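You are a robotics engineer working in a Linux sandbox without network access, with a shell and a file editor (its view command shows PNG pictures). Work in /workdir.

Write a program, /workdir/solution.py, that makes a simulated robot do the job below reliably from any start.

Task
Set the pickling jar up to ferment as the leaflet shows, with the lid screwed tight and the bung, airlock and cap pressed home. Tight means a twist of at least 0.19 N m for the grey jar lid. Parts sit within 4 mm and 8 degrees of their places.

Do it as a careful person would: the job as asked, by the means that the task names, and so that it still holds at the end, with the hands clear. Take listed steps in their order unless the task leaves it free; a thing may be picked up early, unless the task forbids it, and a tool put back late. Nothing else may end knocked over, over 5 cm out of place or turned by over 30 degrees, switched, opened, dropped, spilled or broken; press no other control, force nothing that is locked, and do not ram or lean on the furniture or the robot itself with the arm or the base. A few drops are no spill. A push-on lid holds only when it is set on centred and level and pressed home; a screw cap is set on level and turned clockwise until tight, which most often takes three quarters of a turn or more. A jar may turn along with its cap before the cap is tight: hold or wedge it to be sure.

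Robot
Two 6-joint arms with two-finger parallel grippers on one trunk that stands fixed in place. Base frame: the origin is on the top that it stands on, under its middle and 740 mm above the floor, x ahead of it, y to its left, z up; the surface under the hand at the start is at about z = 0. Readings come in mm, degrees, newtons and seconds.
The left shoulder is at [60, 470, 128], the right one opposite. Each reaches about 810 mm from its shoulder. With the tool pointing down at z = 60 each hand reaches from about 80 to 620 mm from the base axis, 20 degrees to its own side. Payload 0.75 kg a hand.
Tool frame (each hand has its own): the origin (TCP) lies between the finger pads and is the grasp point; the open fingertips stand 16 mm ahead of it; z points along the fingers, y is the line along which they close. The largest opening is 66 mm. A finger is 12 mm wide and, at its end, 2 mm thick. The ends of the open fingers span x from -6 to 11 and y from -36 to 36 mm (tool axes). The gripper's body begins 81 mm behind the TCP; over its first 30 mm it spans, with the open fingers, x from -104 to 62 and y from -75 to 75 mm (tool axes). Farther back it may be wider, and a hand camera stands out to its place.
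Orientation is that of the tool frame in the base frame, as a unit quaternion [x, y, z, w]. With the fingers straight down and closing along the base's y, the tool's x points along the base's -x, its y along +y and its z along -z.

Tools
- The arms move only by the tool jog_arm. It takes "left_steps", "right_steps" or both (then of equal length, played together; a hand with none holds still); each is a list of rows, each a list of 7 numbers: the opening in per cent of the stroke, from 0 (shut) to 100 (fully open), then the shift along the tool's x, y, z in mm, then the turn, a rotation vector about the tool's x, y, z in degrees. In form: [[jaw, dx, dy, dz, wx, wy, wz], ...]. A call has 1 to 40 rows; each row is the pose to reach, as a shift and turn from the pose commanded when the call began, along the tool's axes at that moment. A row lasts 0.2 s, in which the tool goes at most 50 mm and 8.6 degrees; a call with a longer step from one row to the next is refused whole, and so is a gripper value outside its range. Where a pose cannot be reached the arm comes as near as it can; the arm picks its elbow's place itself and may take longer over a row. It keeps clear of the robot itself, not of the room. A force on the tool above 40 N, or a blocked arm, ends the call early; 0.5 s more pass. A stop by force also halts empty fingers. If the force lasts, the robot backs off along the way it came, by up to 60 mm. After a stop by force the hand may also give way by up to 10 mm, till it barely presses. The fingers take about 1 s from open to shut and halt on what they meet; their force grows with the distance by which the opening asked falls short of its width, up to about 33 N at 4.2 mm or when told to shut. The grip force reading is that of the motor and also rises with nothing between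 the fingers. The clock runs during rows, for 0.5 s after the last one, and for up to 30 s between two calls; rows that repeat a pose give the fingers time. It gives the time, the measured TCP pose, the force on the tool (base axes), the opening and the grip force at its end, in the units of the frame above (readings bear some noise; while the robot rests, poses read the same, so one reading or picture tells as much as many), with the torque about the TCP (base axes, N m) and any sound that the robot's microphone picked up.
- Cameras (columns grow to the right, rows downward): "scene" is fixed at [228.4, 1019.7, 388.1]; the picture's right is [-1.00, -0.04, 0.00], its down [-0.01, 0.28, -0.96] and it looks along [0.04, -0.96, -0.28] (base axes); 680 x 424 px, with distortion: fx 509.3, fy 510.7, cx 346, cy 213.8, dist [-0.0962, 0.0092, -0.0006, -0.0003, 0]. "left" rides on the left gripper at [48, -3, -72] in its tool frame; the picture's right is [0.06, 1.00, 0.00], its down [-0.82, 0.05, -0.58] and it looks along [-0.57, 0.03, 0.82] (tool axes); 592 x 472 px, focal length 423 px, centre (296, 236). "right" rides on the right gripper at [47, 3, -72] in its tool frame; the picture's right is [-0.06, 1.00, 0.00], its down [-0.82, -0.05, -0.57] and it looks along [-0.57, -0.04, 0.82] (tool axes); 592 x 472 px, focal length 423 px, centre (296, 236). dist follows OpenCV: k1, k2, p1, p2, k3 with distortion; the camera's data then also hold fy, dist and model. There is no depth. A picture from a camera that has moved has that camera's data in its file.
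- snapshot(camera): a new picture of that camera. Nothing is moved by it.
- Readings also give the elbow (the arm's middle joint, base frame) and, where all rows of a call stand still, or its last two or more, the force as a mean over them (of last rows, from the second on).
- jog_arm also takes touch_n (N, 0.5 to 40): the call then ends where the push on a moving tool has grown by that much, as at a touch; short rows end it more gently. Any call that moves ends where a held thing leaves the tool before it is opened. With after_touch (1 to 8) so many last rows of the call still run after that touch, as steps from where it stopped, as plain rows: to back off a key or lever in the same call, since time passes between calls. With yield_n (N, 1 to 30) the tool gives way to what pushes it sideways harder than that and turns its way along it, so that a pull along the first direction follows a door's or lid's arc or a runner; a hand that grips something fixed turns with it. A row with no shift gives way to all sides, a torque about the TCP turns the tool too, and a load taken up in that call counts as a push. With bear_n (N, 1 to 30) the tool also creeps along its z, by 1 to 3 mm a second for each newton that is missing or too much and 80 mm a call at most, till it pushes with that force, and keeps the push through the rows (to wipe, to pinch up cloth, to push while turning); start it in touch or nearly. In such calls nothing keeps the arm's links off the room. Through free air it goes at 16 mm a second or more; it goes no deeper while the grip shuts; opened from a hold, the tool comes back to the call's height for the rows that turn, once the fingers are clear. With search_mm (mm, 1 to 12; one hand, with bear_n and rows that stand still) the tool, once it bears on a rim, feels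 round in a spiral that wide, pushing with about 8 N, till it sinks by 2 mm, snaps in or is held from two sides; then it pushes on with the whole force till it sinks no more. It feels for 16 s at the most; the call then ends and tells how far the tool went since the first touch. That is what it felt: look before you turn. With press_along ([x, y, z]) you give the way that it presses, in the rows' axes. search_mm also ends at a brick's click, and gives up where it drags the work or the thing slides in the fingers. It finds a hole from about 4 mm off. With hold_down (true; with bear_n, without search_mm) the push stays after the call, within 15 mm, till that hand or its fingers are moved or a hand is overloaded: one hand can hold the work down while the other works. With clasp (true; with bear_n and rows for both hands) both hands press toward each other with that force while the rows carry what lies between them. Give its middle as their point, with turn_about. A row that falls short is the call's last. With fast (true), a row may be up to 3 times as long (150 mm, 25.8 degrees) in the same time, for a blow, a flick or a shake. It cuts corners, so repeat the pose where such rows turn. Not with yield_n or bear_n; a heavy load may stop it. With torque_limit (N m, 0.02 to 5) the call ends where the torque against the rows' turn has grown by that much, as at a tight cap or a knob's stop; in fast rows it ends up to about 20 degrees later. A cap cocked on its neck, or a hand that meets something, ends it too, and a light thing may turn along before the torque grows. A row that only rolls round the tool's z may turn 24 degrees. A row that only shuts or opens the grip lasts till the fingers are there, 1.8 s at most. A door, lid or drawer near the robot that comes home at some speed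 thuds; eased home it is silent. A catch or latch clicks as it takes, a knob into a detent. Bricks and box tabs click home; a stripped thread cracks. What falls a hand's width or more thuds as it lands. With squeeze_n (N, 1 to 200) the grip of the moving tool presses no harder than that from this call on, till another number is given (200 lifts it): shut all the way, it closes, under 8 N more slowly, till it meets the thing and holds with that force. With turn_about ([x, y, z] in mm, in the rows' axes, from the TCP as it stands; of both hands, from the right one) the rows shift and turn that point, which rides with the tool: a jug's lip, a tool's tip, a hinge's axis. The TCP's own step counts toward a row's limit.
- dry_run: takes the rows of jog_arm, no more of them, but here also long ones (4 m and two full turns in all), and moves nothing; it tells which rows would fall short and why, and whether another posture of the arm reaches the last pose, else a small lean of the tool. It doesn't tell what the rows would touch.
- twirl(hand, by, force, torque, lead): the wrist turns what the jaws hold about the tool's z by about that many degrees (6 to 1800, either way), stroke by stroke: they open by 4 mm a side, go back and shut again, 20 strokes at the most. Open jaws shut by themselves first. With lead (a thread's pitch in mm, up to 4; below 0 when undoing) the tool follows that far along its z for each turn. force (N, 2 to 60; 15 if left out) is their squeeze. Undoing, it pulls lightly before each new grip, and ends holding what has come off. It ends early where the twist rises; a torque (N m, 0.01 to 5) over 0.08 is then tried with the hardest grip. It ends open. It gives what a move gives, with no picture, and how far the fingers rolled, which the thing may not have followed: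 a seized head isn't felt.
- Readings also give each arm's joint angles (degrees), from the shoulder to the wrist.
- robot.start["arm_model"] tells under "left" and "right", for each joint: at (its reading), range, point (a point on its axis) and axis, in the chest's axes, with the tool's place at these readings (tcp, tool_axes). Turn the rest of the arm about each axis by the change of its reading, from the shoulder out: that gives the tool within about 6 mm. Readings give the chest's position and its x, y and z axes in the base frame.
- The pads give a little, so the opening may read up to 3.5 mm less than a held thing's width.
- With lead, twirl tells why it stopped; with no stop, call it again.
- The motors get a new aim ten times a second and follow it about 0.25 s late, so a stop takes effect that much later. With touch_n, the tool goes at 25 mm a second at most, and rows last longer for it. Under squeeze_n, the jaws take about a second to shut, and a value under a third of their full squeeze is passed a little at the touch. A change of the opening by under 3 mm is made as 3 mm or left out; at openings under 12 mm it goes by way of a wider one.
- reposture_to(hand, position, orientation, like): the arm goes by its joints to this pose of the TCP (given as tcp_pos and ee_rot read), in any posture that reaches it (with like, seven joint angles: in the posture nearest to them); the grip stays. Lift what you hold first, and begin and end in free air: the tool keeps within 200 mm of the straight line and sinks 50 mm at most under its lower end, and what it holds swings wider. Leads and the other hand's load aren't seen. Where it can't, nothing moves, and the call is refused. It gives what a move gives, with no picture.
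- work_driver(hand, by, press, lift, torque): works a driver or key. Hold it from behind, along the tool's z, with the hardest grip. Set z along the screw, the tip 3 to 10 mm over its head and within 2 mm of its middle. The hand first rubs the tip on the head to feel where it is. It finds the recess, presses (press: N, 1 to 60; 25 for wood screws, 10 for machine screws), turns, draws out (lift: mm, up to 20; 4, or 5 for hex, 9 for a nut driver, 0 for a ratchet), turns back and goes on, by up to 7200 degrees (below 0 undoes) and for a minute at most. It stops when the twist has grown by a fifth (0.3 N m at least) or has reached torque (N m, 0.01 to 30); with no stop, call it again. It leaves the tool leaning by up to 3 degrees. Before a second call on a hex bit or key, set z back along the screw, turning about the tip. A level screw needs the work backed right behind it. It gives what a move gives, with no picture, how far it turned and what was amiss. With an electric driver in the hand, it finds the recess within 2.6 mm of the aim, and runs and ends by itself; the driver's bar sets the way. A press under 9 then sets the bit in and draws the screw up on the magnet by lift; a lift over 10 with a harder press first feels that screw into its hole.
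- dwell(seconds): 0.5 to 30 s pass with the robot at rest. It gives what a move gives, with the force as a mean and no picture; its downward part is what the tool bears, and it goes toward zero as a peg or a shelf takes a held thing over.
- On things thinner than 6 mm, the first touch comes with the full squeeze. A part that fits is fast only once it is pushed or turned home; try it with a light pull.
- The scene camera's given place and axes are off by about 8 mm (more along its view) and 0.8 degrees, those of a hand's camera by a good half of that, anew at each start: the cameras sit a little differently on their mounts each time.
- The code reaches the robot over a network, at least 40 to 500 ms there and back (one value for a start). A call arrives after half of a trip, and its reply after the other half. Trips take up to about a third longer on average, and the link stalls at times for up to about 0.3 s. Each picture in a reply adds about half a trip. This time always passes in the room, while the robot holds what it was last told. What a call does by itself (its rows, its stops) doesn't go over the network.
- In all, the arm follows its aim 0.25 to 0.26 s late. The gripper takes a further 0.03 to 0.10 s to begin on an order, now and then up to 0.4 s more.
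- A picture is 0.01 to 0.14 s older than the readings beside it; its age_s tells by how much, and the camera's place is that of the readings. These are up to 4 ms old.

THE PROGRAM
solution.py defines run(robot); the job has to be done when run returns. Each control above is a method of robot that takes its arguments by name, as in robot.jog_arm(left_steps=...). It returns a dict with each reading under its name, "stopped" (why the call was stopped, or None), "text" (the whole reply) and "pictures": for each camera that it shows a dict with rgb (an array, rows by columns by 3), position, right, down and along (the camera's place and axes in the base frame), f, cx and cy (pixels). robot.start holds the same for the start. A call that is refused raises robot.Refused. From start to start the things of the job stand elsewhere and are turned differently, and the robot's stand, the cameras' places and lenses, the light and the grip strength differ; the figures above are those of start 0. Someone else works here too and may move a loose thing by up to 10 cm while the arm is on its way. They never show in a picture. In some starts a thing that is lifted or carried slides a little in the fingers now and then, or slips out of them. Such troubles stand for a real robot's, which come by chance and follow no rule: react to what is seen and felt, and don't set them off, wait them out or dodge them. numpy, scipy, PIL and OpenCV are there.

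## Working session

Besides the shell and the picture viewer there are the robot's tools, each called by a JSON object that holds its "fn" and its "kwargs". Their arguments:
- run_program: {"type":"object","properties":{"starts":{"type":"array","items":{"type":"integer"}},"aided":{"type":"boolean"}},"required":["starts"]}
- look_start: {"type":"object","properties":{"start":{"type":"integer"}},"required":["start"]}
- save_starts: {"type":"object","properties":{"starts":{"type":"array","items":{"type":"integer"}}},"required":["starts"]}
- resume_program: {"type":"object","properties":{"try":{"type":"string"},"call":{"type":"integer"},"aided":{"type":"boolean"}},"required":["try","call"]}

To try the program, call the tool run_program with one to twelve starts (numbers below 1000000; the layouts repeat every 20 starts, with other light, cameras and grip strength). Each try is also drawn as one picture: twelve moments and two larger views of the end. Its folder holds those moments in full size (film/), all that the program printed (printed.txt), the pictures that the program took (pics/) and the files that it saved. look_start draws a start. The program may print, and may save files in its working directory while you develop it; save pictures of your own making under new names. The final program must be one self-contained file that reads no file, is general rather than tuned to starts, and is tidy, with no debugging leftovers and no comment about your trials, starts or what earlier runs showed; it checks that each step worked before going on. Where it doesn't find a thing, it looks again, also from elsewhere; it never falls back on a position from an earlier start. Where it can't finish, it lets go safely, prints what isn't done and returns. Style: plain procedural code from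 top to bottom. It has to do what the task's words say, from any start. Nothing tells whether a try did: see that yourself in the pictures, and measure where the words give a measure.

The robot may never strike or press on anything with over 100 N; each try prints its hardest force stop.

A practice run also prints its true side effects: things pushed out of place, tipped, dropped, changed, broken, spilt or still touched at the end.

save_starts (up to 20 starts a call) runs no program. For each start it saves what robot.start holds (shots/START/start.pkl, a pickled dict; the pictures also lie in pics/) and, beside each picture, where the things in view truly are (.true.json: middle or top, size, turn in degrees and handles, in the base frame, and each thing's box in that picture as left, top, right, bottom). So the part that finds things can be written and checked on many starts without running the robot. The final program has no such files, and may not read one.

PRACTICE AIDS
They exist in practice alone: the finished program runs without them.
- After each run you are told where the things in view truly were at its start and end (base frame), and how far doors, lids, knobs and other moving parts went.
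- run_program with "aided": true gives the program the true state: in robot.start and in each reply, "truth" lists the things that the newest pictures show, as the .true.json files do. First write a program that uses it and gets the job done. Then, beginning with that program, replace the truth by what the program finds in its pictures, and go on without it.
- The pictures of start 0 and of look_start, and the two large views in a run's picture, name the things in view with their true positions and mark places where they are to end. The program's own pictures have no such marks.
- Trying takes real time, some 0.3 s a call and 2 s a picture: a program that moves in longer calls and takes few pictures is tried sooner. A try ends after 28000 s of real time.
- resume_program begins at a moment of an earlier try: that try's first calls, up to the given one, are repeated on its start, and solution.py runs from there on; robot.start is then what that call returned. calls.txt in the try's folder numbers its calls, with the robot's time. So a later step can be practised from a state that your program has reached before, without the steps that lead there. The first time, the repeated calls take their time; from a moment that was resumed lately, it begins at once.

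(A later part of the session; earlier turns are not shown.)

{"fn": "run_program", "kwargs": {"starts": [201,209,86,214,217,218,219,220,222,224], "aided": true}}

```text
start 201: the program ran to its end; ended at 454 s after 333 calls; force stops 0; side effects: none; picture: runs/021_start201/film.png
truly, at the start (base frame, mm): pickling jar middle [166.0, -29.0, 63.0], turned 177.0 degrees; white press plate middle [260.0, 130.0, 18.0], turned 24.0 degrees; stoneware weight middle [63.0, 198.0, 8.0], turned -91.0 degrees; stoneware weight middle [203.0, 380.0, 8.0], turned -137.0 degrees; green batch collar middle [214.0, 248.0, 8.0], turned 164.0 degrees; blue float middle [77.0, -216.0, 17.0], turned 165.0 degrees; grey jar lid middle [367.0, 3.0, 25.0], turned -10.0 degrees; orange rubber bung middle [221.0, -300.0, 12.0], turned -77.0 degrees; clear airlock middle [212.0, -155.0, 18.0], turned -104.0 degrees; red airlock cap middle [469.0, -113.0, 8.0], turned -102.0 degrees; leaflet middle [559.0, 315.0, 133.0], turned -91.0 degrees
truly, at the end (base frame, mm): pickling jar middle [166.0, -29.0, 63.0], turned 177.0 degrees; white press plate middle [166.0, -31.0, 106.0], turned 11.0 degrees; stoneware weight middle [63.0, 198.0, 8.0], turned -91.0 degrees; stoneware weight middle [203.0, 380.0, 8.0], turned -137.0 degrees; green batch collar middle [214.0, 248.0, 8.0], turned 164.0 degrees; blue float middle [77.0, -216.0, 17.0], turned 165.0 degrees; grey jar lid middle [367.0, 3.0, 25.0], turned -10.0 degrees; orange rubber bung middle [221.0, -300.0, 12.0], turned -77.0 degrees; clear airlock middle [212.0, -155.0, 18.0], turned -104.0 degrees; red airlock cap middle [469.0, -113.0, 8.0], turned -102.0 degrees
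 1 steps farther than a row can; nothing moved)
jar: a view is left out, as the robot refused (row 1 steps farther than a row can; nothing moved)
jar: a view is left out, as the robot refused (row 1 steps farther than a row can; nothing moved)
jar: a view is left out, as the robot refused (row 1 steps farther than a row can; nothing moved)
jar: a view is left out, as the robot refused (row 1 steps farther than a row can; nothing moved)
jar: a view is left out, as the robot refused (row 1 steps farther than a row can; nothing moved)
jar: a view is left out, as the robot refused (row 1 steps farther than a row can; nothing moved)
jar: a view is left out, as the robot refused (row 1 steps farther than a row can; nothing moved)
jar: a view is left out, as the robot refused (row 1 steps farther than a row can; nothing moved)
jar: a view is left out, as the robot refused (row 1 steps farther than a row can; nothing moved)
jar: a view is left out, as the robot refused (row 1 steps farther than a row can; nothing moved)
jar: a view is left out, as the robot refused (row 1 steps farther than a row can; nothing moved)
jar: a view is left out, as the robot refused (row 1 steps farther than a row can; nothing moved)
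jar: a view is left out, as the robot refused (row 1 steps farther than a row can; nothing moved)
jar: a view is left out, as the robot refused (row 1 steps farther than a row can; nothing moved)
jar: a view is left out, as the robot refused (row 1 steps farther than a row can; nothing moved)
jar: a view is left out, as the robot refused (row 1 steps farther than a row can; nothing moved)
jar: a view is left out, as the robot refused (row 1 steps farther than a row can; nothing moved)
jar: a view is left out, as the robot refused (row 1 steps farther than a row can; nothing moved)
jar: a view is left out, as the robot refused (row 1 steps farther than a row can; nothing moved)
jar: a view is left out, as the robot refused (row 1 steps farther than a row can; nothing moved)
jar: a view is left out, as the robot refused (row 1 steps farther than a row can; nothing moved)
jar: a view is left out, as the robot refused (row 1 steps farther than a row can; nothing moved)
first weight: the jar is nowhere to be seen
Stopped, as the first weight could not be fitted.
The hands are not back at rest, as the robot refused (row 1 steps farther than a row can; nothing moved).
Not done: first weight, second weight, lid, collar, bung, airlock, float, cap
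830s real, cpu 40

start 209: the program ran to its end; ended at 1807 s after 843 calls; force stops 0; side effects: none; picture: runs/021_start209/film.png
truly, at the start (base frame, mm): pickling jar middle [300.0, 46.0, 63.0], turned -93.0 degrees; white press plate middle [298.0, 202.0, 18.0], turned 101.0 degrees; stoneware weight middle [399.0, 260.0, 8.0], turned -120.0 degrees; stoneware weight middle [436.0, 97.0, 8.0], turned -171.0 degrees; green batch collar middle [463.0, 391.0, 8.0], turned 22.0 degrees; blue float middle [569.0, 72.0, 17.0], turned -8.0 degrees; grey jar lid middle [178.0, -265.0, 25.0], turned 12.0 degrees; orange rubber bung middle [284.0, -103.0, 12.0], turned -11.0 degrees; clear airlock middle [503.0, -67.0, 18.0], turned 169.0 degrees; red airlock cap middle [349.0, -214.0, 8.0], turned 108.0 degrees; leaflet middle [640.0, 394.0, 133.0], turned -89.0 degrees
truly, at the end (base frame, mm): pickling jar middle [214.0, 68.0, 63.0], turned -91.0 degrees; white press plate middle [215.0, 67.0, 106.0], turned 87.0 degrees; stoneware weight middle [215.0, 68.0, 100.0], turned 175.0 degrees; green batch collar middle [214.0, 68.0, 138.0], turned -38.0 degrees; blue float middle [569.0, 72.0, 17.0], turned -8.0 degrees; grey jar lid middle [214.0, 68.0, 135.0], turned -167.0 degrees; orange rubber bung middle [214.0, 68.0, 162.0], turned -8.0 degrees; clear airlock middle [503.0, -67.0, 18.0], turned 169.0 degrees; red airlock cap middle [349.0, -214.0, 8.0], turned 108.0 degrees; leaflet middle [640.0, 394.0, 133.0], turned -89.0 degrees
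plate: the jar has been moved
bung: the bung is not seen in its place
bung: the bung is not where it was
bung: the bung is not where it was
bung: the bung is not where it was
bung: the bung is not where it was
bung: the bung is nowhere to be seen
bung: the bung is not where it was
bung: the bung is not where it was
bung: the bung is not where it was
bung: the bung is not where it was
bung: the bung is not where it was
bung: the bung is not where it was
Stopped, as the bung could not be fitted.
Not done: bung, airlock, float, cap
3257s real, cpu 109

start 86: the program ran to its end; ended at 819 s after 517 calls; force stops 1, the hardest at 40 N; side effects: none; picture: runs/021_start86/film.png
truly, at the start (base frame, mm): pickling jar middle [584.0, -114.0, 63.0], turned -121.0 degrees; white press plate middle [218.0, 232.0, 18.0], turned -155.0 degrees; stoneware weight middle [493.0, 86.0, 8.0], turned 7.0 degrees; stoneware weight middle [450.0, 222.0, 8.0], turned -130.0 degrees; green batch collar middle [349.0, 125.0, 8.0], turned -56.0 degrees; blue float middle [329.0, -92.0, 17.0], turned 94.0 degrees; grey jar lid middle [154.0, -117.0, 25.0], turned -161.0 degrees; orange rubber bung middle [275.0, -167.0, 12.0], turned 49.0 degrees; clear airlock middle [244.0, 85.0, 18.0], turned -33.0 degrees; red airlock cap middle [375.0, -16.0, 8.0], turned 42.0 degrees; leaflet middle [611.0, 357.0, 133.0], turned -90.0 degrees
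truly, at the end (base frame, mm): pickling jar middle [584.0, -114.0, 63.0], turned -121.0 degrees; white press plate middle [584.0, -114.0, 106.0], turned 148.0 degrees; stoneware weight middle [585.0, -113.0, 100.0], turned 138.0 degrees; green batch collar middle [583.0, -115.0, 138.0], turned -86.0 degrees; blue float middle [584.0, -115.0, 209.0], turned 174.0 degrees; grey jar lid middle [584.0, -114.0, 135.0], turned 94.0 degrees; orange rubber bung middle [584.0, -114.0, 161.0], turned -84.0 degrees; clear airlock middle [584.0, -114.0, 192.0], turned -166.0 degrees; red airlock cap middle [584.0, -114.0, 226.0], turned 86.0 degrees; leaflet middle [611.0, 357.0, 133.0], turned -90.0 degrees
The fermenter is set up.
1797s real, cpu 41

start 214: the program ran to its end; ended at 559 s after 373 calls; force stops 0; side effects: none; picture: runs/021_start214/film.png
truly, at the start (base frame, mm): pickling jar middle [296.0, 101.0, 63.0], turned -159.0 degrees; white press plate middle [338.0, 379.0, 18.0], turned 152.0 degrees; stoneware weight middle [113.0, 207.0, 8.0], turned -41.0 degrees; stoneware weight middle [441.0, 265.0, 8.0], turned -53.0 degrees; green batch collar middle [151.0, 28.0, 8.0], turned -19.0 degrees; grey jar lid middle [158.0, -175.0, 25.0], turned 31.0 degrees; orange rubber bung middle [470.0, 82.0, 12.0], turned 165.0 degrees; clear airlock middle [350.0, -29.0, 18.0], turned -22.0 degrees; red airlock cap middle [261.0, -71.0, 8.0], turned 1.0 degrees; leaflet middle [596.0, 350.0, 133.0], turned -88.0 degrees
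truly, at the end (base frame, mm): pickling jar middle [296.0, 102.0, 63.0], turned -160.0 degrees; white press plate middle [297.0, 100.0, 106.0], turned 106.0 degrees; stoneware weight middle [298.0, 99.0, 100.0], turned -83.0 degrees; green batch collar middle [296.0, 101.0, 138.0], turned -3.0 degrees; blue float middle [296.0, 102.0, 209.0], turned 21.0 degrees; grey jar lid middle [296.0, 102.0, 135.0], turned -119.0 degrees; orange rubber bung middle [296.0, 102.0, 161.0], turned 148.0 degrees; clear airlock middle [296.0, 102.0, 192.0], turned -126.0 degrees; red airlock cap middle [296.0, 102.0, 226.0], turned 16.0 degrees; leaflet middle [596.0, 350.0, 133.0], turned -88.0 degrees
The fermenter is set up.
1305s real, cpu 44

start 217: the program ran to its end; ended at 619 s after 407 calls; force stops 0; side effects: none; picture: runs/021_start217/film.png
truly, at the start (base frame, mm): pickling jar middle [330.0, 99.0, 63.0], turned -163.0 degrees; white press plate middle [145.0, 105.0, 18.0], turned 178.0 degrees; stoneware weight middle [59.0, 211.0, 8.0], turned 17.0 degrees; stoneware weight middle [333.0, 320.0, 8.0], turned 172.0 degrees; green batch collar middle [505.0, 90.0, 8.0], turned -49.0 degrees; blue float middle [514.0, -113.0, 17.0], turned -104.0 degrees; grey jar lid middle [200.0, -65.0, 25.0], turned 97.0 degrees; orange rubber bung middle [358.0, -49.0, 12.0], turned -76.0 degrees; clear airlock middle [398.0, -311.0, 18.0], turned -27.0 degrees; red airlock cap middle [455.0, -366.0, 8.0], turned 27.0 degrees; leaflet middle [533.0, 422.0, 133.0], turned -89.0 degrees
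truly, at the end (base frame, mm): pickling jar middle [330.0, 99.0, 63.0], turned -164.0 degrees; white press plate middle [331.0, 98.0, 106.0], turned -152.0 degrees; stoneware weight middle [330.0, 99.0, 100.0], turned 155.0 degrees; green batch collar middle [330.0, 99.0, 138.0], turned -64.0 degrees; blue float middle [331.0, 98.0, 209.0], turned -41.0 degrees; grey jar lid middle [330.0, 99.0, 135.0], turned -83.0 degrees; orange rubber bung middle [330.0, 99.0, 161.0], turned -73.0 degrees; clear airlock middle [330.0, 99.0, 192.0], turned -132.0 degrees; red airlock cap middle [330.0, 99.0, 226.0], turned 118.0 degrees; leaflet middle [533.0, 422.0, 133.0], turned -89.0 degrees
float: the float is not where it was
The fermenter is set up.
1356s real, cpu 37

start 218: the program ran to its end; ended at 921 s after 412 calls; force stops 0; side effects: none; picture: runs/021_start218/film.png
truly, at the start (base frame, mm): pickling jar middle [138.0, -85.0, 63.0], turned -154.0 degrees; white press plate middle [233.0, 224.0, 18.0], turned -90.0 degrees; stoneware weight middle [346.0, 39.0, 8.0], turned 169.0 degrees; stoneware weight middle [332.0, -93.0, 8.0], turned -41.0 degrees; green batch collar middle [178.0, 115.0, 8.0], turned -155.0 degrees; blue float middle [418.0, -82.0, 17.0], turned -130.0 degrees; grey jar lid middle [399.0, -415.0, 25.0], turned -110.0 degrees; orange rubber bung middle [24.0, -240.0, 12.0], turned 25.0 degrees; clear airlock middle [427.0, -211.0, 18.0], turned -40.0 degrees; leaflet middle [528.0, 230.0, 133.0], turned -91.0 degrees
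truly, at the end (base frame, mm): pickling jar middle [138.0, -86.0, 63.0], turned -155.0 degrees; white press plate middle [139.0, -85.0, 106.0], turned -75.0 degrees; stoneware weight middle [140.0, -85.0, 100.0], turned -12.0 degrees; green batch collar middle [139.0, -85.0, 138.0], turned -155.0 degrees; blue float middle [418.0, -82.0, 17.0], turned -130.0 degrees; grey jar lid middle [138.0, -86.0, 135.0], turned 145.0 degrees; orange rubber bung middle [138.0, -86.0, 162.0], turned 8.0 degrees; clear airlock middle [427.0, -211.0, 18.0], turned -40.0 degrees; red airlock cap middle [184.0, -323.0, 8.0], turned 132.0 degrees; leaflet middle [528.0, 230.0, 133.0], turned -91.0 degrees
bung: the bung is not seen in its place
bung: the bung is nowhere to be seen
Stopped, as the bung could not be fitted.
Not done: bung, airlock, float, cap
1706s real, cpu 47

start 219: the program ran to its end; ended at 646 s after 367 calls; force stops 0; side effects: none; picture: runs/021_start219/film.png
truly, at the start (base frame, mm): pickling jar middle [367.0, 137.0, 63.0], turned -76.0 degrees; white press plate middle [223.0, 208.0, 18.0], turned 82.0 degrees; stoneware weight middle [359.0, 273.0, 8.0], turned -13.0 degrees; stoneware weight middle [181.0, 103.0, 8.0], turned 106.0 degrees; green batch collar middle [256.0, 373.0, 8.0], turned 97.0 degrees; blue float middle [578.0, 20.0, 17.0], turned -113.0 degrees; grey jar lid middle [252.0, -16.0, 25.0], turned 88.0 degrees; orange rubber bung middle [195.0, -180.0, 12.0], turned -34.0 degrees; clear airlock middle [147.0, -106.0, 18.0], turned 141.0 degrees; red airlock cap middle [444.0, -257.0, 8.0], turned 165.0 degrees; leaflet middle [575.0, 501.0, 133.0], turned -89.0 degrees
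truly, at the end (base frame, mm): pickling jar middle [368.0, 138.0, 63.0], turned -77.0 degrees; white press plate middle [369.0, 137.0, 106.0], turned 96.0 degrees; stoneware weight middle [369.0, 136.0, 100.0], turned -48.0 degrees; green batch collar middle [369.0, 138.0, 138.0], turned 81.0 degrees; blue float middle [368.0, 139.0, 209.0], turned -100.0 degrees; grey jar lid middle [368.0, 138.0, 135.0], turned -91.0 degrees; orange rubber bung middle [368.0, 138.0, 161.0], turned -6.0 degrees; clear airlock middle [368.0, 138.0, 192.0], turned 56.0 degrees; red airlock cap middle [368.0, 138.0, 226.0], turned -120.0 degrees; leaflet middle [575.0, 501.0, 133.0], turned -89.0 degrees
first weight: the first weight is not where it was
The fermenter is set up.
1532s real, cpu 36

start 220: the program ran to its end; ended at 641 s after 455 calls; force stops 1, the hardest at 40 N; side effects: none; picture: runs/021_start220/film.png
truly, at the start (base frame, mm): pickling jar middle [193.0, -58.0, 63.0], turned -125.0 degrees; white press plate middle [176.0, 158.0, 18.0], turned 108.0 degrees; stoneware weight middle [184.0, 353.0, 8.0], turned 118.0 degrees; stoneware weight middle [385.0, 418.0, 8.0], turned 0.0 degrees; green batch collar middle [406.0, 259.0, 8.0], turned -139.0 degrees; blue float middle [359.0, 82.0, 17.0], turned -22.0 degrees; grey jar lid middle [514.0, -74.0, 25.0], turned -166.0 degrees; orange rubber bung middle [367.0, -273.0, 12.0], turned -130.0 degrees; clear airlock middle [307.0, 20.0, 18.0], turned -46.0 degrees; red airlock cap middle [265.0, -244.0, 8.0], turned -18.0 degrees; leaflet middle [630.0, 323.0, 133.0], turned -94.0 degrees
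truly, at the end (base frame, mm): pickling jar middle [194.0, -59.0, 63.0], turned -125.0 degrees; white press plate middle [194.0, -60.0, 106.0], turned 108.0 degrees; stoneware weight middle [193.0, -62.0, 100.0], turned -78.0 degrees; green batch collar middle [194.0, -60.0, 138.0], turned 176.0 degrees; blue float middle [194.0, -61.0, 209.0], turned -4.0 degrees; grey jar lid middle [194.0, -59.0, 135.0], turned 29.0 degrees; orange rubber bung middle [194.0, -59.0, 161.0], turned -77.0 degrees; clear airlock middle [194.0, -59.0, 192.0], turned 31.0 degrees; red airlock cap middle [194.0, -59.0, 226.0], turned 13.0 degrees; leaflet middle [630.0, 323.0, 133.0], turned -94.0 degrees
bung: the bung is not where it was
The fermenter is set up.
1522s real, cpu 44

start 222: the program ran to its end; ended at 737 s after 330 calls; force stops 0; side effects: none; picture: runs/021_start222/film.png
truly, at the start (base frame, mm): pickling jar middle [309.0, 3.0, 63.0], turned 105.0 degrees; white press plate middle [110.0, 148.0, 18.0], turned 64.0 degrees; stoneware weight middle [349.0, 422.0, 8.0], turned -38.0 degrees; stoneware weight middle [265.0, 414.0, 8.0], turned 63.0 degrees; green batch collar middle [280.0, 213.0, 8.0], turned 98.0 degrees; blue float middle [194.0, -37.0, 17.0], turned 109.0 degrees; grey jar lid middle [484.0, -5.0, 25.0], turned 27.0 degrees; orange rubber bung middle [363.0, -166.0, 12.0], turned 74.0 degrees; clear airlock middle [506.0, 191.0, 18.0], turned 160.0 degrees; red airlock cap middle [369.0, 135.0, 8.0], turned -105.0 degrees; leaflet middle [539.0, 473.0, 133.0], turned -103.0 degrees
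truly, at the end (base frame, mm): pickling jar middle [309.0, 3.0, 63.0], turned 105.0 degrees; white press plate middle [305.0, 16.0, 104.0], turned -60.0 degrees; stoneware weight middle [349.0, 422.0, 8.0], turned -38.0 degrees; stoneware weight middle [265.0, 414.0, 8.0], turned 63.0 degrees; green batch collar middle [280.0, 213.0, 8.0], turned 98.0 degrees; blue float middle [194.0, -37.0, 17.0], turned 109.0 degrees; grey jar lid middle [484.0, -5.0, 25.0], turned 27.0 degrees; orange rubber bung middle [363.0, -166.0, 12.0], turned 74.0 degrees; clear airlock middle [506.0, 191.0, 18.0], turned 160.0 degrees; red airlock cap middle [369.0, 135.0, 8.0], turned -105.0 degrees; leaflet middle [539.0, 473.0, 133.0], turned -103.0 degrees
plate: the plate is not seen in its place
plate: the plate is nowhere to be seen
Stopped, as the plate could not be fitted.
Not done: plate, first weight, second weight, lid, collar, bung, airlock, float, cap
1340s real, cpu 37

start 224: the program ran to its end; ended at 633 s after 396 calls; force stops 0; side effects: none; picture: runs/021_start224/film.png
truly, at the start (base frame, mm): pickling jar middle [344.0, 35.0, 63.0], turned 112.0 degrees; white press plate middle [234.0, 376.0, 18.0], turned 148.0 degrees; stoneware weight middle [286.0, 203.0, 8.0], turned -161.0 degrees; stoneware weight middle [407.0, 209.0, 8.0], turned 104.0 degrees; green batch collar middle [188.0, 60.0, 8.0], turned 104.0 degrees; blue float middle [574.0, -166.0, 17.0], turned -16.0 degrees; grey jar lid middle [165.0, -142.0, 25.0], turned -39.0 degrees; orange rubber bung middle [468.0, -299.0, 12.0], turned 55.0 degrees; clear airlock middle [241.0, -313.0, 18.0], turned -77.0 degrees; red airlock cap middle [483.0, -41.0, 8.0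], turned 161.0 degrees; leaflet middle [610.0, 252.0, 133.0], turned -103.0 degrees
truly, at the end (base frame, mm): pickling jar middle [344.0, 35.0, 63.0], turned 113.0 degrees; white press plate middle [345.0, 35.0, 106.0], turned 119.0 degrees; stoneware weight middle [345.0, 34.0, 100.0], turned -171.0 degrees; green batch collar middle [344.0, 36.0, 138.0], turned 119.0 degrees; blue float middle [344.0, 35.0, 209.0], turned 2.0 degrees; grey jar lid middle [344.0, 35.0, 135.0], turned -180.0 degrees; orange rubber bung middle [344.0, 35.0, 161.0], turned 52.0 degrees; clear airlock middle [344.0, 35.0, 192.0], turned -129.0 degrees; red airlock cap middle [344.0, 35.0, 226.0], turned 161.0 degrees; leaflet middle [610.0, 252.0, 133.0], turned -103.0 degrees
first weight: the first weight is not where it was
lid: the move was stopped (stopped in row 7 (left hand): the held thing left the tool; the commanded pose is now the measured one)
The fermenter is set up.
1416s real, cpu 39
```

```bash
cd /workdir; ls; wc -l src/*.py; ls runs | tail -30
```

```text
dev
mk.sh
pics
runs
shots
solution.py
src
start0
tmp
  178 src/a_geometry.py
  297 src/b_vision.py
  221 src/c_world.py
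   92 src/d_clearance.py
  276 src/e_motion.py
  270 src/f_looking.py
  129 src/g_planning.py
   97 src/h_handling.py
  334 src/i_job.py
   92 src/z_dev.py
 1986 total
019_start106
019_start62
019_start63
019_start64
019_start66
019_start72
019_start75
019_start76
019_start79
019_start86
020_start200
020_start201
020_start203
020_start205
020_start207
020_start208
020_start209
020_start210
020_start211
020_start213
021_start201
021_start209
021_start214
021_start217
021_start218
021_start219
021_start220
021_start222
021_start224
021_start86
```

```bash
cd /workdir; cat src/a_geometry.py src/e_motion.py
```

```text
"""Set up the pickle fermenter.

The parts go on in the leaflet's order: press plate, two weights, lid, collar,
bung, airlock, float and cap.  All of them are solids of revolution, so they
are found by fitting their outlines to the pictures of the hand cameras.  The
same sightings calibrate the arms.  Lengths are in mm, angles in degrees.
"""
import cv2
import numpy as np
from scipy.spatial.transform import Rotation

# ------------------------------------------------------------------ geometry

UP = np.array([0.0, 0.0, 1.0])


def unit(v):
    return v / np.maximum(np.linalg.norm(v, axis=-1, keepdims=True), 1e-9)


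def size(v):
    return np.linalg.norm(v, axis=-1)


def ramp(x, low, high):
    return np.clip((x - low) / (high - low), 0, 1)


def rotation(vector):
    return cv2.Rodrigues(np.radians(np.asarray(vector, float)))[0]


def rotation_vector(matrix):
    return Rotation.from_matrix(matrix).as_rotvec(degrees=True)


def spin(axis, angle):
    """Rotations about one coordinate axis, for any array of angles."""
    c, s = np.cos(np.radians(angle)), np.sin(np.radians(angle))
    i, j = (axis + 1) % 3, (axis + 2) % 3
    matrix = np.zeros(np.shape(c) + (3, 3))
    matrix[..., axis, axis] = 1
    matrix[..., i, i] = matrix[..., j, j] = c
    matrix[..., j, i], matrix[..., i, j] = s, -s
    return matrix


def heading(yaw):
    return spin(2, yaw)[..., 0]


def bearing(v):
    return np.degrees(np.arctan2(v[..., 1], v[..., 0]))


def angle_between(a, b):
    return np.degrees(np.arctan2(size(np.cross(a, b)), np.sum(a * b, -1)))


def across(axis):
    """Two unit vectors at right angles to the axis and to each other."""
    first = unit(np.cross(axis, UP if abs(axis[2]) < 0.7 else [1.0, 0.0, 0.0]))
    return np.array([first, np.cross(axis, first)])


def spokes_about(axis, count=20):
    """Unit vectors once around the axis, the last like the first."""
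    phase = np.linspace(0, 2 * np.pi, count + 1)
    return np.c_[np.cos(phase), np.sin(phase)] @ across(axis)


def swing(a, b):
    """The smallest rotation that takes direction a to direction b."""
    return rotation(unit(np.cross(a, b)) * angle_between(a, b))


def least_squares(residuals, x, spread, rounds):
    """Robust Gauss-Newton fit with a zero-mean prior; returns x and its covariance.

    residuals(x) gives one row for each measurement, in units of its noise.
    """
    x = np.array(x, float)
    prior = np.diag(np.asarray(spread, float) ** -2)
    for _ in range(rounds):
        r = residuals(x)
        weight = np.repeat(1 / (1 + np.sum(r * r, 1) / 6), r.shape[1])
        slopes = np.array([(residuals(x + d) - r).ravel() / 1e-3 for d in 1e-3 * np.eye(len(x))])
        covariance = np.linalg.inv((slopes * weight) @ slopes.T + prior)
        x -= covariance @ (slopes @ (weight * r.ravel()) + prior @ x)
    return x, covariance


# ---------------------------------------------------------------------- arms

HANDS = ("left", "right")
OTHER = {"left": "right", "right": "left"}
SIDE = {"left": 1, "right": -1}
SHOULDER = {h: np.array([60.0, 470.0 * SIDE[h], 128.0]) for h in HANDS}
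JOINT_AXIS = (2, 1, 1, 2, 1, 2)
LINK = np.array([[0, 0, 0], [59.55, 0, 300], [0, 0, 200], [0, 0, 100], [0, 0, 104.8], [0, 0, 95]])
UPPER_ARM, FOREARM, HAND_LENGTH = float(size(LINK[1])), 300.0, 199.8
ELBOW_BEND = np.degrees(np.arctan2(LINK[1, 0], LINK[1, 2]))
CAMERA_PLACE = {h: np.array([47.4, -2.9 * SIDE[h], -72.0]) for h in HANDS}
CAMERA_TURN = {"left": rotation([-28.08, -26.45, 83.64]), "right": rotation([-26.87, -28.52, 90.21])}
FOCAL, CENTRE, WIDTH, HEIGHT = 423.1, np.array([295.5, 235.5]), 592, 472

# An arm's errors: six joint offsets, the sag of shoulder, elbow and wrist, a shift
# of the whole arm, and the camera's shift and turn on its mount.
ERROR_SPREAD = np.array([1, 1, 1.5, 2.5, 2.5, 2.5, 0.7, 0.7, 0.7, 6, 6, 3, 1, 1, 1, 0.4, 0.4, 0.4])

errors = {}     # hand -> the errors as estimated so far
mount = {}      # hand -> the camera's place in the tool frame, as its fingers show it


def chain(hand, q):
    """The joints' places followed by the TCP, and the frame after each joint."""
    points, frames, frame = [SHOULDER[hand] + 0 * q[..., :3]], [], np.eye(3)
    for j in range(6):
        frame = frame @ spin(JOINT_AXIS[j], q[..., j])
        frames.append(frame)
        points.append(points[-1] + frame @ LINK[j])
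    return points, frames


def nominal_pose(hand, q):
    points, frames = chain(hand, q)
    return points[-1], frames[-1]


def nominal_joints(hand, place, frame, longest=UPPER_ARM + FOREARM - 1e-6):
    """Inverse kinematics, elbow up; the wrist stays within longest of the shoulder."""
    wrist = place - HAND_LENGTH * frame[..., 2] - SHOULDER[hand]
    span = np.clip(size(wrist), 50, longest)
    elbow = np.arccos((span ** 2 - UPPER_ARM ** 2 - FOREARM ** 2) / (2 * UPPER_ARM * FOREARM))
    lean = np.arctan2(size(wrist[..., :2]), wrist[..., 2])
    lean = lean - np.arccos((span ** 2 + UPPER_ARM ** 2 - FOREARM ** 2) / (2 * span * UPPER_ARM))
    q1, q2, q3 = bearing(wrist), np.degrees(lean) - ELBOW_BEND, np.degrees(elbow) + ELBOW_BEND
    m = np.swapaxes(spin(2, q1) @ spin(1, q2 + q3), -1, -2) @ frame
    q5 = np.degrees(np.arccos(np.clip(m[..., 2, 2], -1, 1)))
    q6 = np.degrees(np.arctan2(m[..., 2, 1], -m[..., 2, 0]))
    return np.stack([q1, q2, q3, bearing(m[..., 2]), q5, q6], -1)


def true_joints(q, error):
    """The angles at which the joints truly stand when they read q."""
    upper, fore = np.sin(np.radians(q[..., 1] + ELBOW_BEND)), np.sin(np.radians(q[..., 1] + q[..., 2]))
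    tool = np.sin(np.radians(q[..., 1] + q[..., 2] + q[..., 4]))
    true = q + error[:6]
    true[..., 1] += error[6] * (upper + 0.6 * fore + 0.15 * tool)
    true[..., 2] += error[7] * (fore + 0.25 * tool)
    true[..., 4] += error[8] * tool
    return true


def tool_pose(hand, q, error=None):
    error = errors[hand] if error is None else error
    place, frame = nominal_pose(hand, true_joints(q, error))
    return place + error[9:12], frame


def camera_pose(hand, q, error=None):
    error = errors[hand] if error is None else error
    place, frame = tool_pose(hand, q, error)
    return place + frame @ (mount[hand] + error[12:15]), frame @ (rotation(error[15:]) @ CAMERA_TURN[hand])


def joints_for(hand, place, frame):
    """The joint readings at which the tool truly has this pose."""
    true = nominal_joints(hand, place - errors[hand][9:12], frame)
    q = 2 * true - true_joints(true, errors[hand])
    return q + true - true_joints(q, errors[hand])


def tool_frame(yaw, tilt):
    """Fingers down, leaning by tilt toward yaw; the camera looks toward yaw."""
    return spin(2, yaw) @ spin(1, 180.0 - np.asarray(tilt))


# -------------------------------------------------------------------- motion

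# The joints are soft: each hangs below its aim by the arm's weight, stops short of it by
# its friction, and gives way to a load by its stiffness (N m per degree).
FRICTION = np.array([0.18, 0.35, 0.45, 0.18, 0.25, 0.22])
STIFFNESS = np.radians([43, 265, 227, 200, 200, 200])
FULL_OPENING = 66.0

link = {}       # the robot and its latest reply
sounds = []     # what the microphone has picked up
aim = {}        # hand -> the joint angles that it was last told
jaw = {}        # hand -> the opening that it was last told, in mm
drag = {}       # hand -> each joint's lag beyond the usual, going down and going up


class Trouble(Exception):
    """A step did not go as it should."""


def call(control, **arguments):
    try:
        reply = getattr(link["robot"], control)(**arguments)
    except link["robot"].Refused as refusal:
        raise Trouble(f"the robot refused ({refusal})") from None
    sounds.append(str(reply.get("heard", "")))
    return reply


def heard(sound):
    return any(sound in noise for noise in sounds)


def joints(hand):
    """The arm's joint readings, refined by the finer reading of the TCP's place."""
    reply, mirror = link["reply"], -SIDE[hand]
    q = np.array(reply[hand + "_joint angles"])[[0, 1, 3, 4, 5, 6]] * [mirror, 1, 1, mirror, 1, mirror]
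    fine = nominal_joints(hand, np.array(reply[hand + "_tcp_pos"]), nominal_pose(hand, q)[1])
    return fine if abs(fine - q).max() < 0.5 else q


def opening(hand):
    return link["reply"][hand + "_opening"]


def load(hand):
    """How hard the hand pushes down; friction alone makes up to about 4 N of it."""
    return link["reply"][hand + "_contact_force"][2]


def sag(q):
    upper, fore = np.sin(np.radians(q[1] + ELBOW_BEND)), np.sin(np.radians(q[1] + q[2]))
    return np.array([0, 1.1 * upper + 0.8 * fore, 0.4 * fore, 0, 0, 0])


def friction(q):
    return FRICTION + [0, 0.5 * abs(sag(q)[1]), 0, 0, 0, 0]


def lags(hand, q):
    """How far the aims have to lead the joints, their sag apart, to move them down and up."""
    return np.outer([-1, 1], friction(q)) + drag[hand]


def pull(hand):
    """How far the aims lead the joints now, their sag apart."""
    q = joints(hand)
    return np.clip(aim[hand] + sag(q) - q, -2 * friction(q), 2 * friction(q))


def take_aim(hand):
    """Give the arm a known aim that keeps it where it stands, since rows count from the last aim."""
    q, mirror = joints(hand) - sag(joints(hand)), -SIDE[hand]
    place, frame = nominal_pose(hand, q)
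    like = np.insert(q * [mirror, 1, 1, mirror, 1, mirror], 2, 0)
    aim[hand] = q
    try:
        link["reply"] = call("reposture_to", hand=hand, position=place.tolist(), like=like.tolist(),
                             orientation=Rotation.from_matrix(frame).as_quat().tolist())
    except Trouble:
        pass


def strides(hand, path):
    """How far the tool shifts and turns from each posture of a path to the next."""
    places, frames = nominal_pose(hand, path)
    return size(np.diff(places, axis=0)), size(rotation_vector(np.swapaxes(frames[:-1], 1, 2) @ frames[1:]))


def resample(path, marks, places):
    return np.array([np.interp(marks, places, column) for column in np.transpose(path)]).T


def send(aims, **options):
    """Play rows of joint aims, for one hand or both; tells why the robot stopped, if it did."""
    count, done = max(len(path) for path in aims.values()), 0
    aims = {hand: np.vstack([aim[hand], *path, *[path[-1]] * (count - len(path))]) for hand, path in aims.items()}
    pieces = np.max([np.divide(strides(hand, path), [[45], [8]]) for hand, path in aims.items()], (0, 1)) // 1 + 1
    marks = np.cumsum(np.repeat(1 / pieces, pieces.astype(int)))
    aims = {hand: resample(path, marks, np.arange(count + 1)) for hand, path in aims.items()}
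    while done < len(marks):
        rows, length = {}, 40
        for hand, path in aims.items():
            origin, axes = nominal_pose(hand, aim[hand])
            places, frames = nominal_pose(hand, path[done:done + 40])
            turns = rotation_vector(axes.T @ frames)
            rows[hand] = np.c_[np.full(len(turns), 100 * jaw[hand] / FULL_OPENING), (places - origin) @ axes, turns]
            length = min(length, np.argmax(np.r_[size(turns) > 160, True]))
        link["reply"] = call("jog_arm", **{hand + "_steps": rows[hand][:length].tolist() for hand in rows}, **options)
        stopped, done = link["reply"]["stopped"], done + length
        for hand, path in aims.items():
            aim[hand] = path[done - 1]
            if stopped:
                take_aim(hand)
        if stopped:
            return stopped


def paced(hand, corners, pace):
    """Rows along a joint-space polyline, easing in and out; pace 1 is the travelling speed."""
    fine = np.vstack([corners[0]] + [np.linspace(a, b, 21)[1:] for a, b in zip(corners, corners[1:])])
    shifts, turns = strides(hand, fine)
    effort = np.max([shifts / 32, turns / 6.8, abs(np.diff(fine, axis=0)).max(1) / 8], 0)
    effort = np.r_[0, np.cumsum(effort / pace + 1e-9)]
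    count = int(np.ceil(effort[-1] + 1.5)) if effort[-1] > 0.5 else 1
    steps = np.minimum(np.minimum(np.arange(1, count + 1), np.arange(count, 0, -1)), 2)
    return resample(fine, np.cumsum(steps) / steps.sum() * effort[-1], effort)


def leading(hand, path):
    """Aims that lead each joint along the path by its lag."""
    start = last = joints(hand)
    lead, aims = pull(hand), []
    for q in path:
        down, up = lags(hand, q)
        wanted = np.where(q > last, up, down)
        wanted = np.where((lead / wanted > 1) & (abs(q - start) < 1), lead, wanted)
        moving = abs(q - last) > 0.03
        lead, last = np.where(moving, wanted, np.clip(lead, 1.5 * down, 1.5 * up)), np.where(moving, q, last)
        aims.append(q - sag(q) + lead)
    return np.array(aims)


def follow(paths, pace=1.0):
    """Move one hand or both through free air along joint-space corners."""
    before = {hand: joints(hand) for hand in paths}
    rows = {hand: paced(hand, [before[hand], *corners], pace) for hand, corners in paths.items()}
    stopped = send({hand: leading(hand, path) for hand, path in rows.items()})
    if stopped:
        raise Trouble(f"the move was stopped ({stopped})")
    for hand, path in rows.items():
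        q = joints(hand)
        last = q - np.vstack([before[hand], path])[-min(3, len(path) + 1)]
        for way, moved in enumerate((last < -0.15, last > 0.15)):
            drag[hand][way, moved] += 0.3 * (pull(hand) - lags(hand, q)[way])[moved]
        drag[hand] = np.clip(drag[hand], -0.9 * FRICTION, 0.9 * FRICTION)


def jacobian(hand, q, point):
    """How a point in the tool frame shifts (mm) and how the tool turns for a degree of each joint."""
    points, frames = chain(hand, true_joints(q, errors[hand]))
    tip = points[-1] + frames[-1] @ point
    axes = np.array([frames[j][:, JOINT_AXIS[j]] for j in range(6)])
    return np.vstack([np.radians(np.cross(axes, tip - np.array(points[:6]))).T, axes.T])


def trim(hand, goal, point, tolerance, tries=4):
    """Nudge the joints, the freer ones first, till the point is at its goal.

    tolerance is what may remain across (mm), in height (mm) and in angle.
    """
    scale = np.repeat(tolerance, [2, 1, 3])[:, None] * np.array([[1], [1], [1], [1], [1], [3]])
    for _ in range(tries):
        q = joints(hand)
        slopes = jacobian(hand, q, point) / scale
        miss = slopes @ (goal - q)
        if max(size(miss[:2]), abs(miss[2]), size(miss[3:])) < 1:
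            return
        free = np.ones(6, bool)
        for _ in range(2):
            used = slopes * free
            step = np.linalg.solve(used.T @ used + np.diag(2.5 * friction(q)), used.T @ miss)
            free &= abs(step) > 0.1 * friction(q) + 0.02
        follow({hand: [q + step * free]})


def line(hand, start, goal):
    """Joint-space corners that keep the tool on a straight line."""
    (a, first), (b, second) = tool_pose(hand, start), tool_pose(hand, goal)
    turn = rotation_vector(second @ first.T)
    shares = np.linspace(0, 1, int(size(b - a) / 15) + 2)[1:-1]
    return [joints_for(hand, a + (b - a) * t, rotation(turn * t) @ first) for t in shares] + [goal]


def raised(hand, q, height, inward=0, aside=0):
    """The posture q with the hand lifted to a height, drawn toward the shoulder and swung aside."""
    place, frame = nominal_pose(hand, q)
    place = place + unit((SHOULDER[hand] - place) * [1, 1, 0]) * inward + UP * max(height - place[2], 0)
    lifted = nominal_joints(hand, place, frame, LONGEST_SPAN - 8) + [aside, 0, 0, 0, 0, 0]
    return np.clip(lifted + 360 * np.round((q - lifted) / 360), JOINT_LOW, JOINT_HIGH)


def route(hand, goal):
    """Corners of a short way to the goal that keeps clear of everything."""
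    start, other = joints(hand), joints(OTHER[hand])

    def gaps(q):
        return clearance(hand, q, max(opening(hand), jaw[hand]), held.get(hand), other=other)

    ends = gaps(np.array([start, goal]))
    low = min(nominal_pose(hand, q)[0][2] for q in (start, goal))
    best, best_way = -np.inf, None
    for aside in (0, 12, -12):
        ways = [[goal]] + [[raised(hand, start, low + rise, first, aside), raised(hand, goal, low + rise, second, aside),
                            goal] for first, second in ((0, 0), (0, 70), (70, 0), (70, 70), (150, 150))
                           for rise in range(0, 281, 40)]
        for way in sorted(ways, key=lambda way: len(paced(hand, [start, *way], 1.0))):
            path = paced(hand, [start, *way], 0.5)
            places, gap = nominal_pose(hand, path)[0], gaps(path)
            wanted = np.min(ends[:, None] - 3 + 0.3 * size(places - places[[0, -1], None]), 0)
            spare = np.min(gap - np.minimum(wanted, 28))
            if spare > 0:
                return way
            if spare > best and gap.min() > min(*ends, 5) - 8:
                best, best_way = spare, way
    if best_way is None:
        raise Trouble("there is no clear way")
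    return best_way


def travel(hand, goal):
    if abs(goal - joints(hand)).max() > 1.5:
        follow({hand: route(hand, goal)})


def slide(hand, goal, pace=0.5):
    follow({hand: line(hand, joints(hand), goal)}, pace)


def lift(hand, rise):
    q = joints(hand)
    slide(hand, raised(hand, q, nominal_pose(hand, q)[0][2] + rise))


def set_jaw(hand, width, **options):
    jaw[hand] = float(np.clip(width, 0, FULL_OPENING))
    send({hand: [aim[hand]] * 2}, **options)


def relax(hand):
    """Take all strain out of the arm."""
    easy = joints(hand) - sag(joints(hand))
    send({hand: [(aim[hand] + easy) / 2, easy]})


def lower(hand, posture, heights):
    """Go down through the heights until the hand bears on something; tells whether it does.

    posture gives the joint angles for a height.
    """
    for height in heights:
        path = paced(hand, [joints(hand), *line(hand, joints(hand), posture(height))], 0.13)
        stopped = send({hand: leading(hand, path)}, touch_n=30)
        note('    lower', height, 'miss', tool_pose(hand, joints(hand))[0] - tool_pose(hand, posture(height))[0], 'F', load(hand), stopped)  #DEV
        if stopped or load(hand) > 7:
            return True
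    return False


def bear(hand, path, point, force):
    """Follow a path of postures while a point of the tool pushes down with this force."""
    motion, (down, up) = path[-1] - path[0], lags(hand, path[-1])
    lead = np.where(motion > 0.15, up, np.where(motion < -0.15, down, 0)) - sag(path[-1])
    torques = [jacobian(hand, q, point)[:3].T @ (-force * UP) for q in path[1:]]
    return send({hand: path[1:] + lead + np.degrees(torques) / 1000 / STIFFNESS})
```

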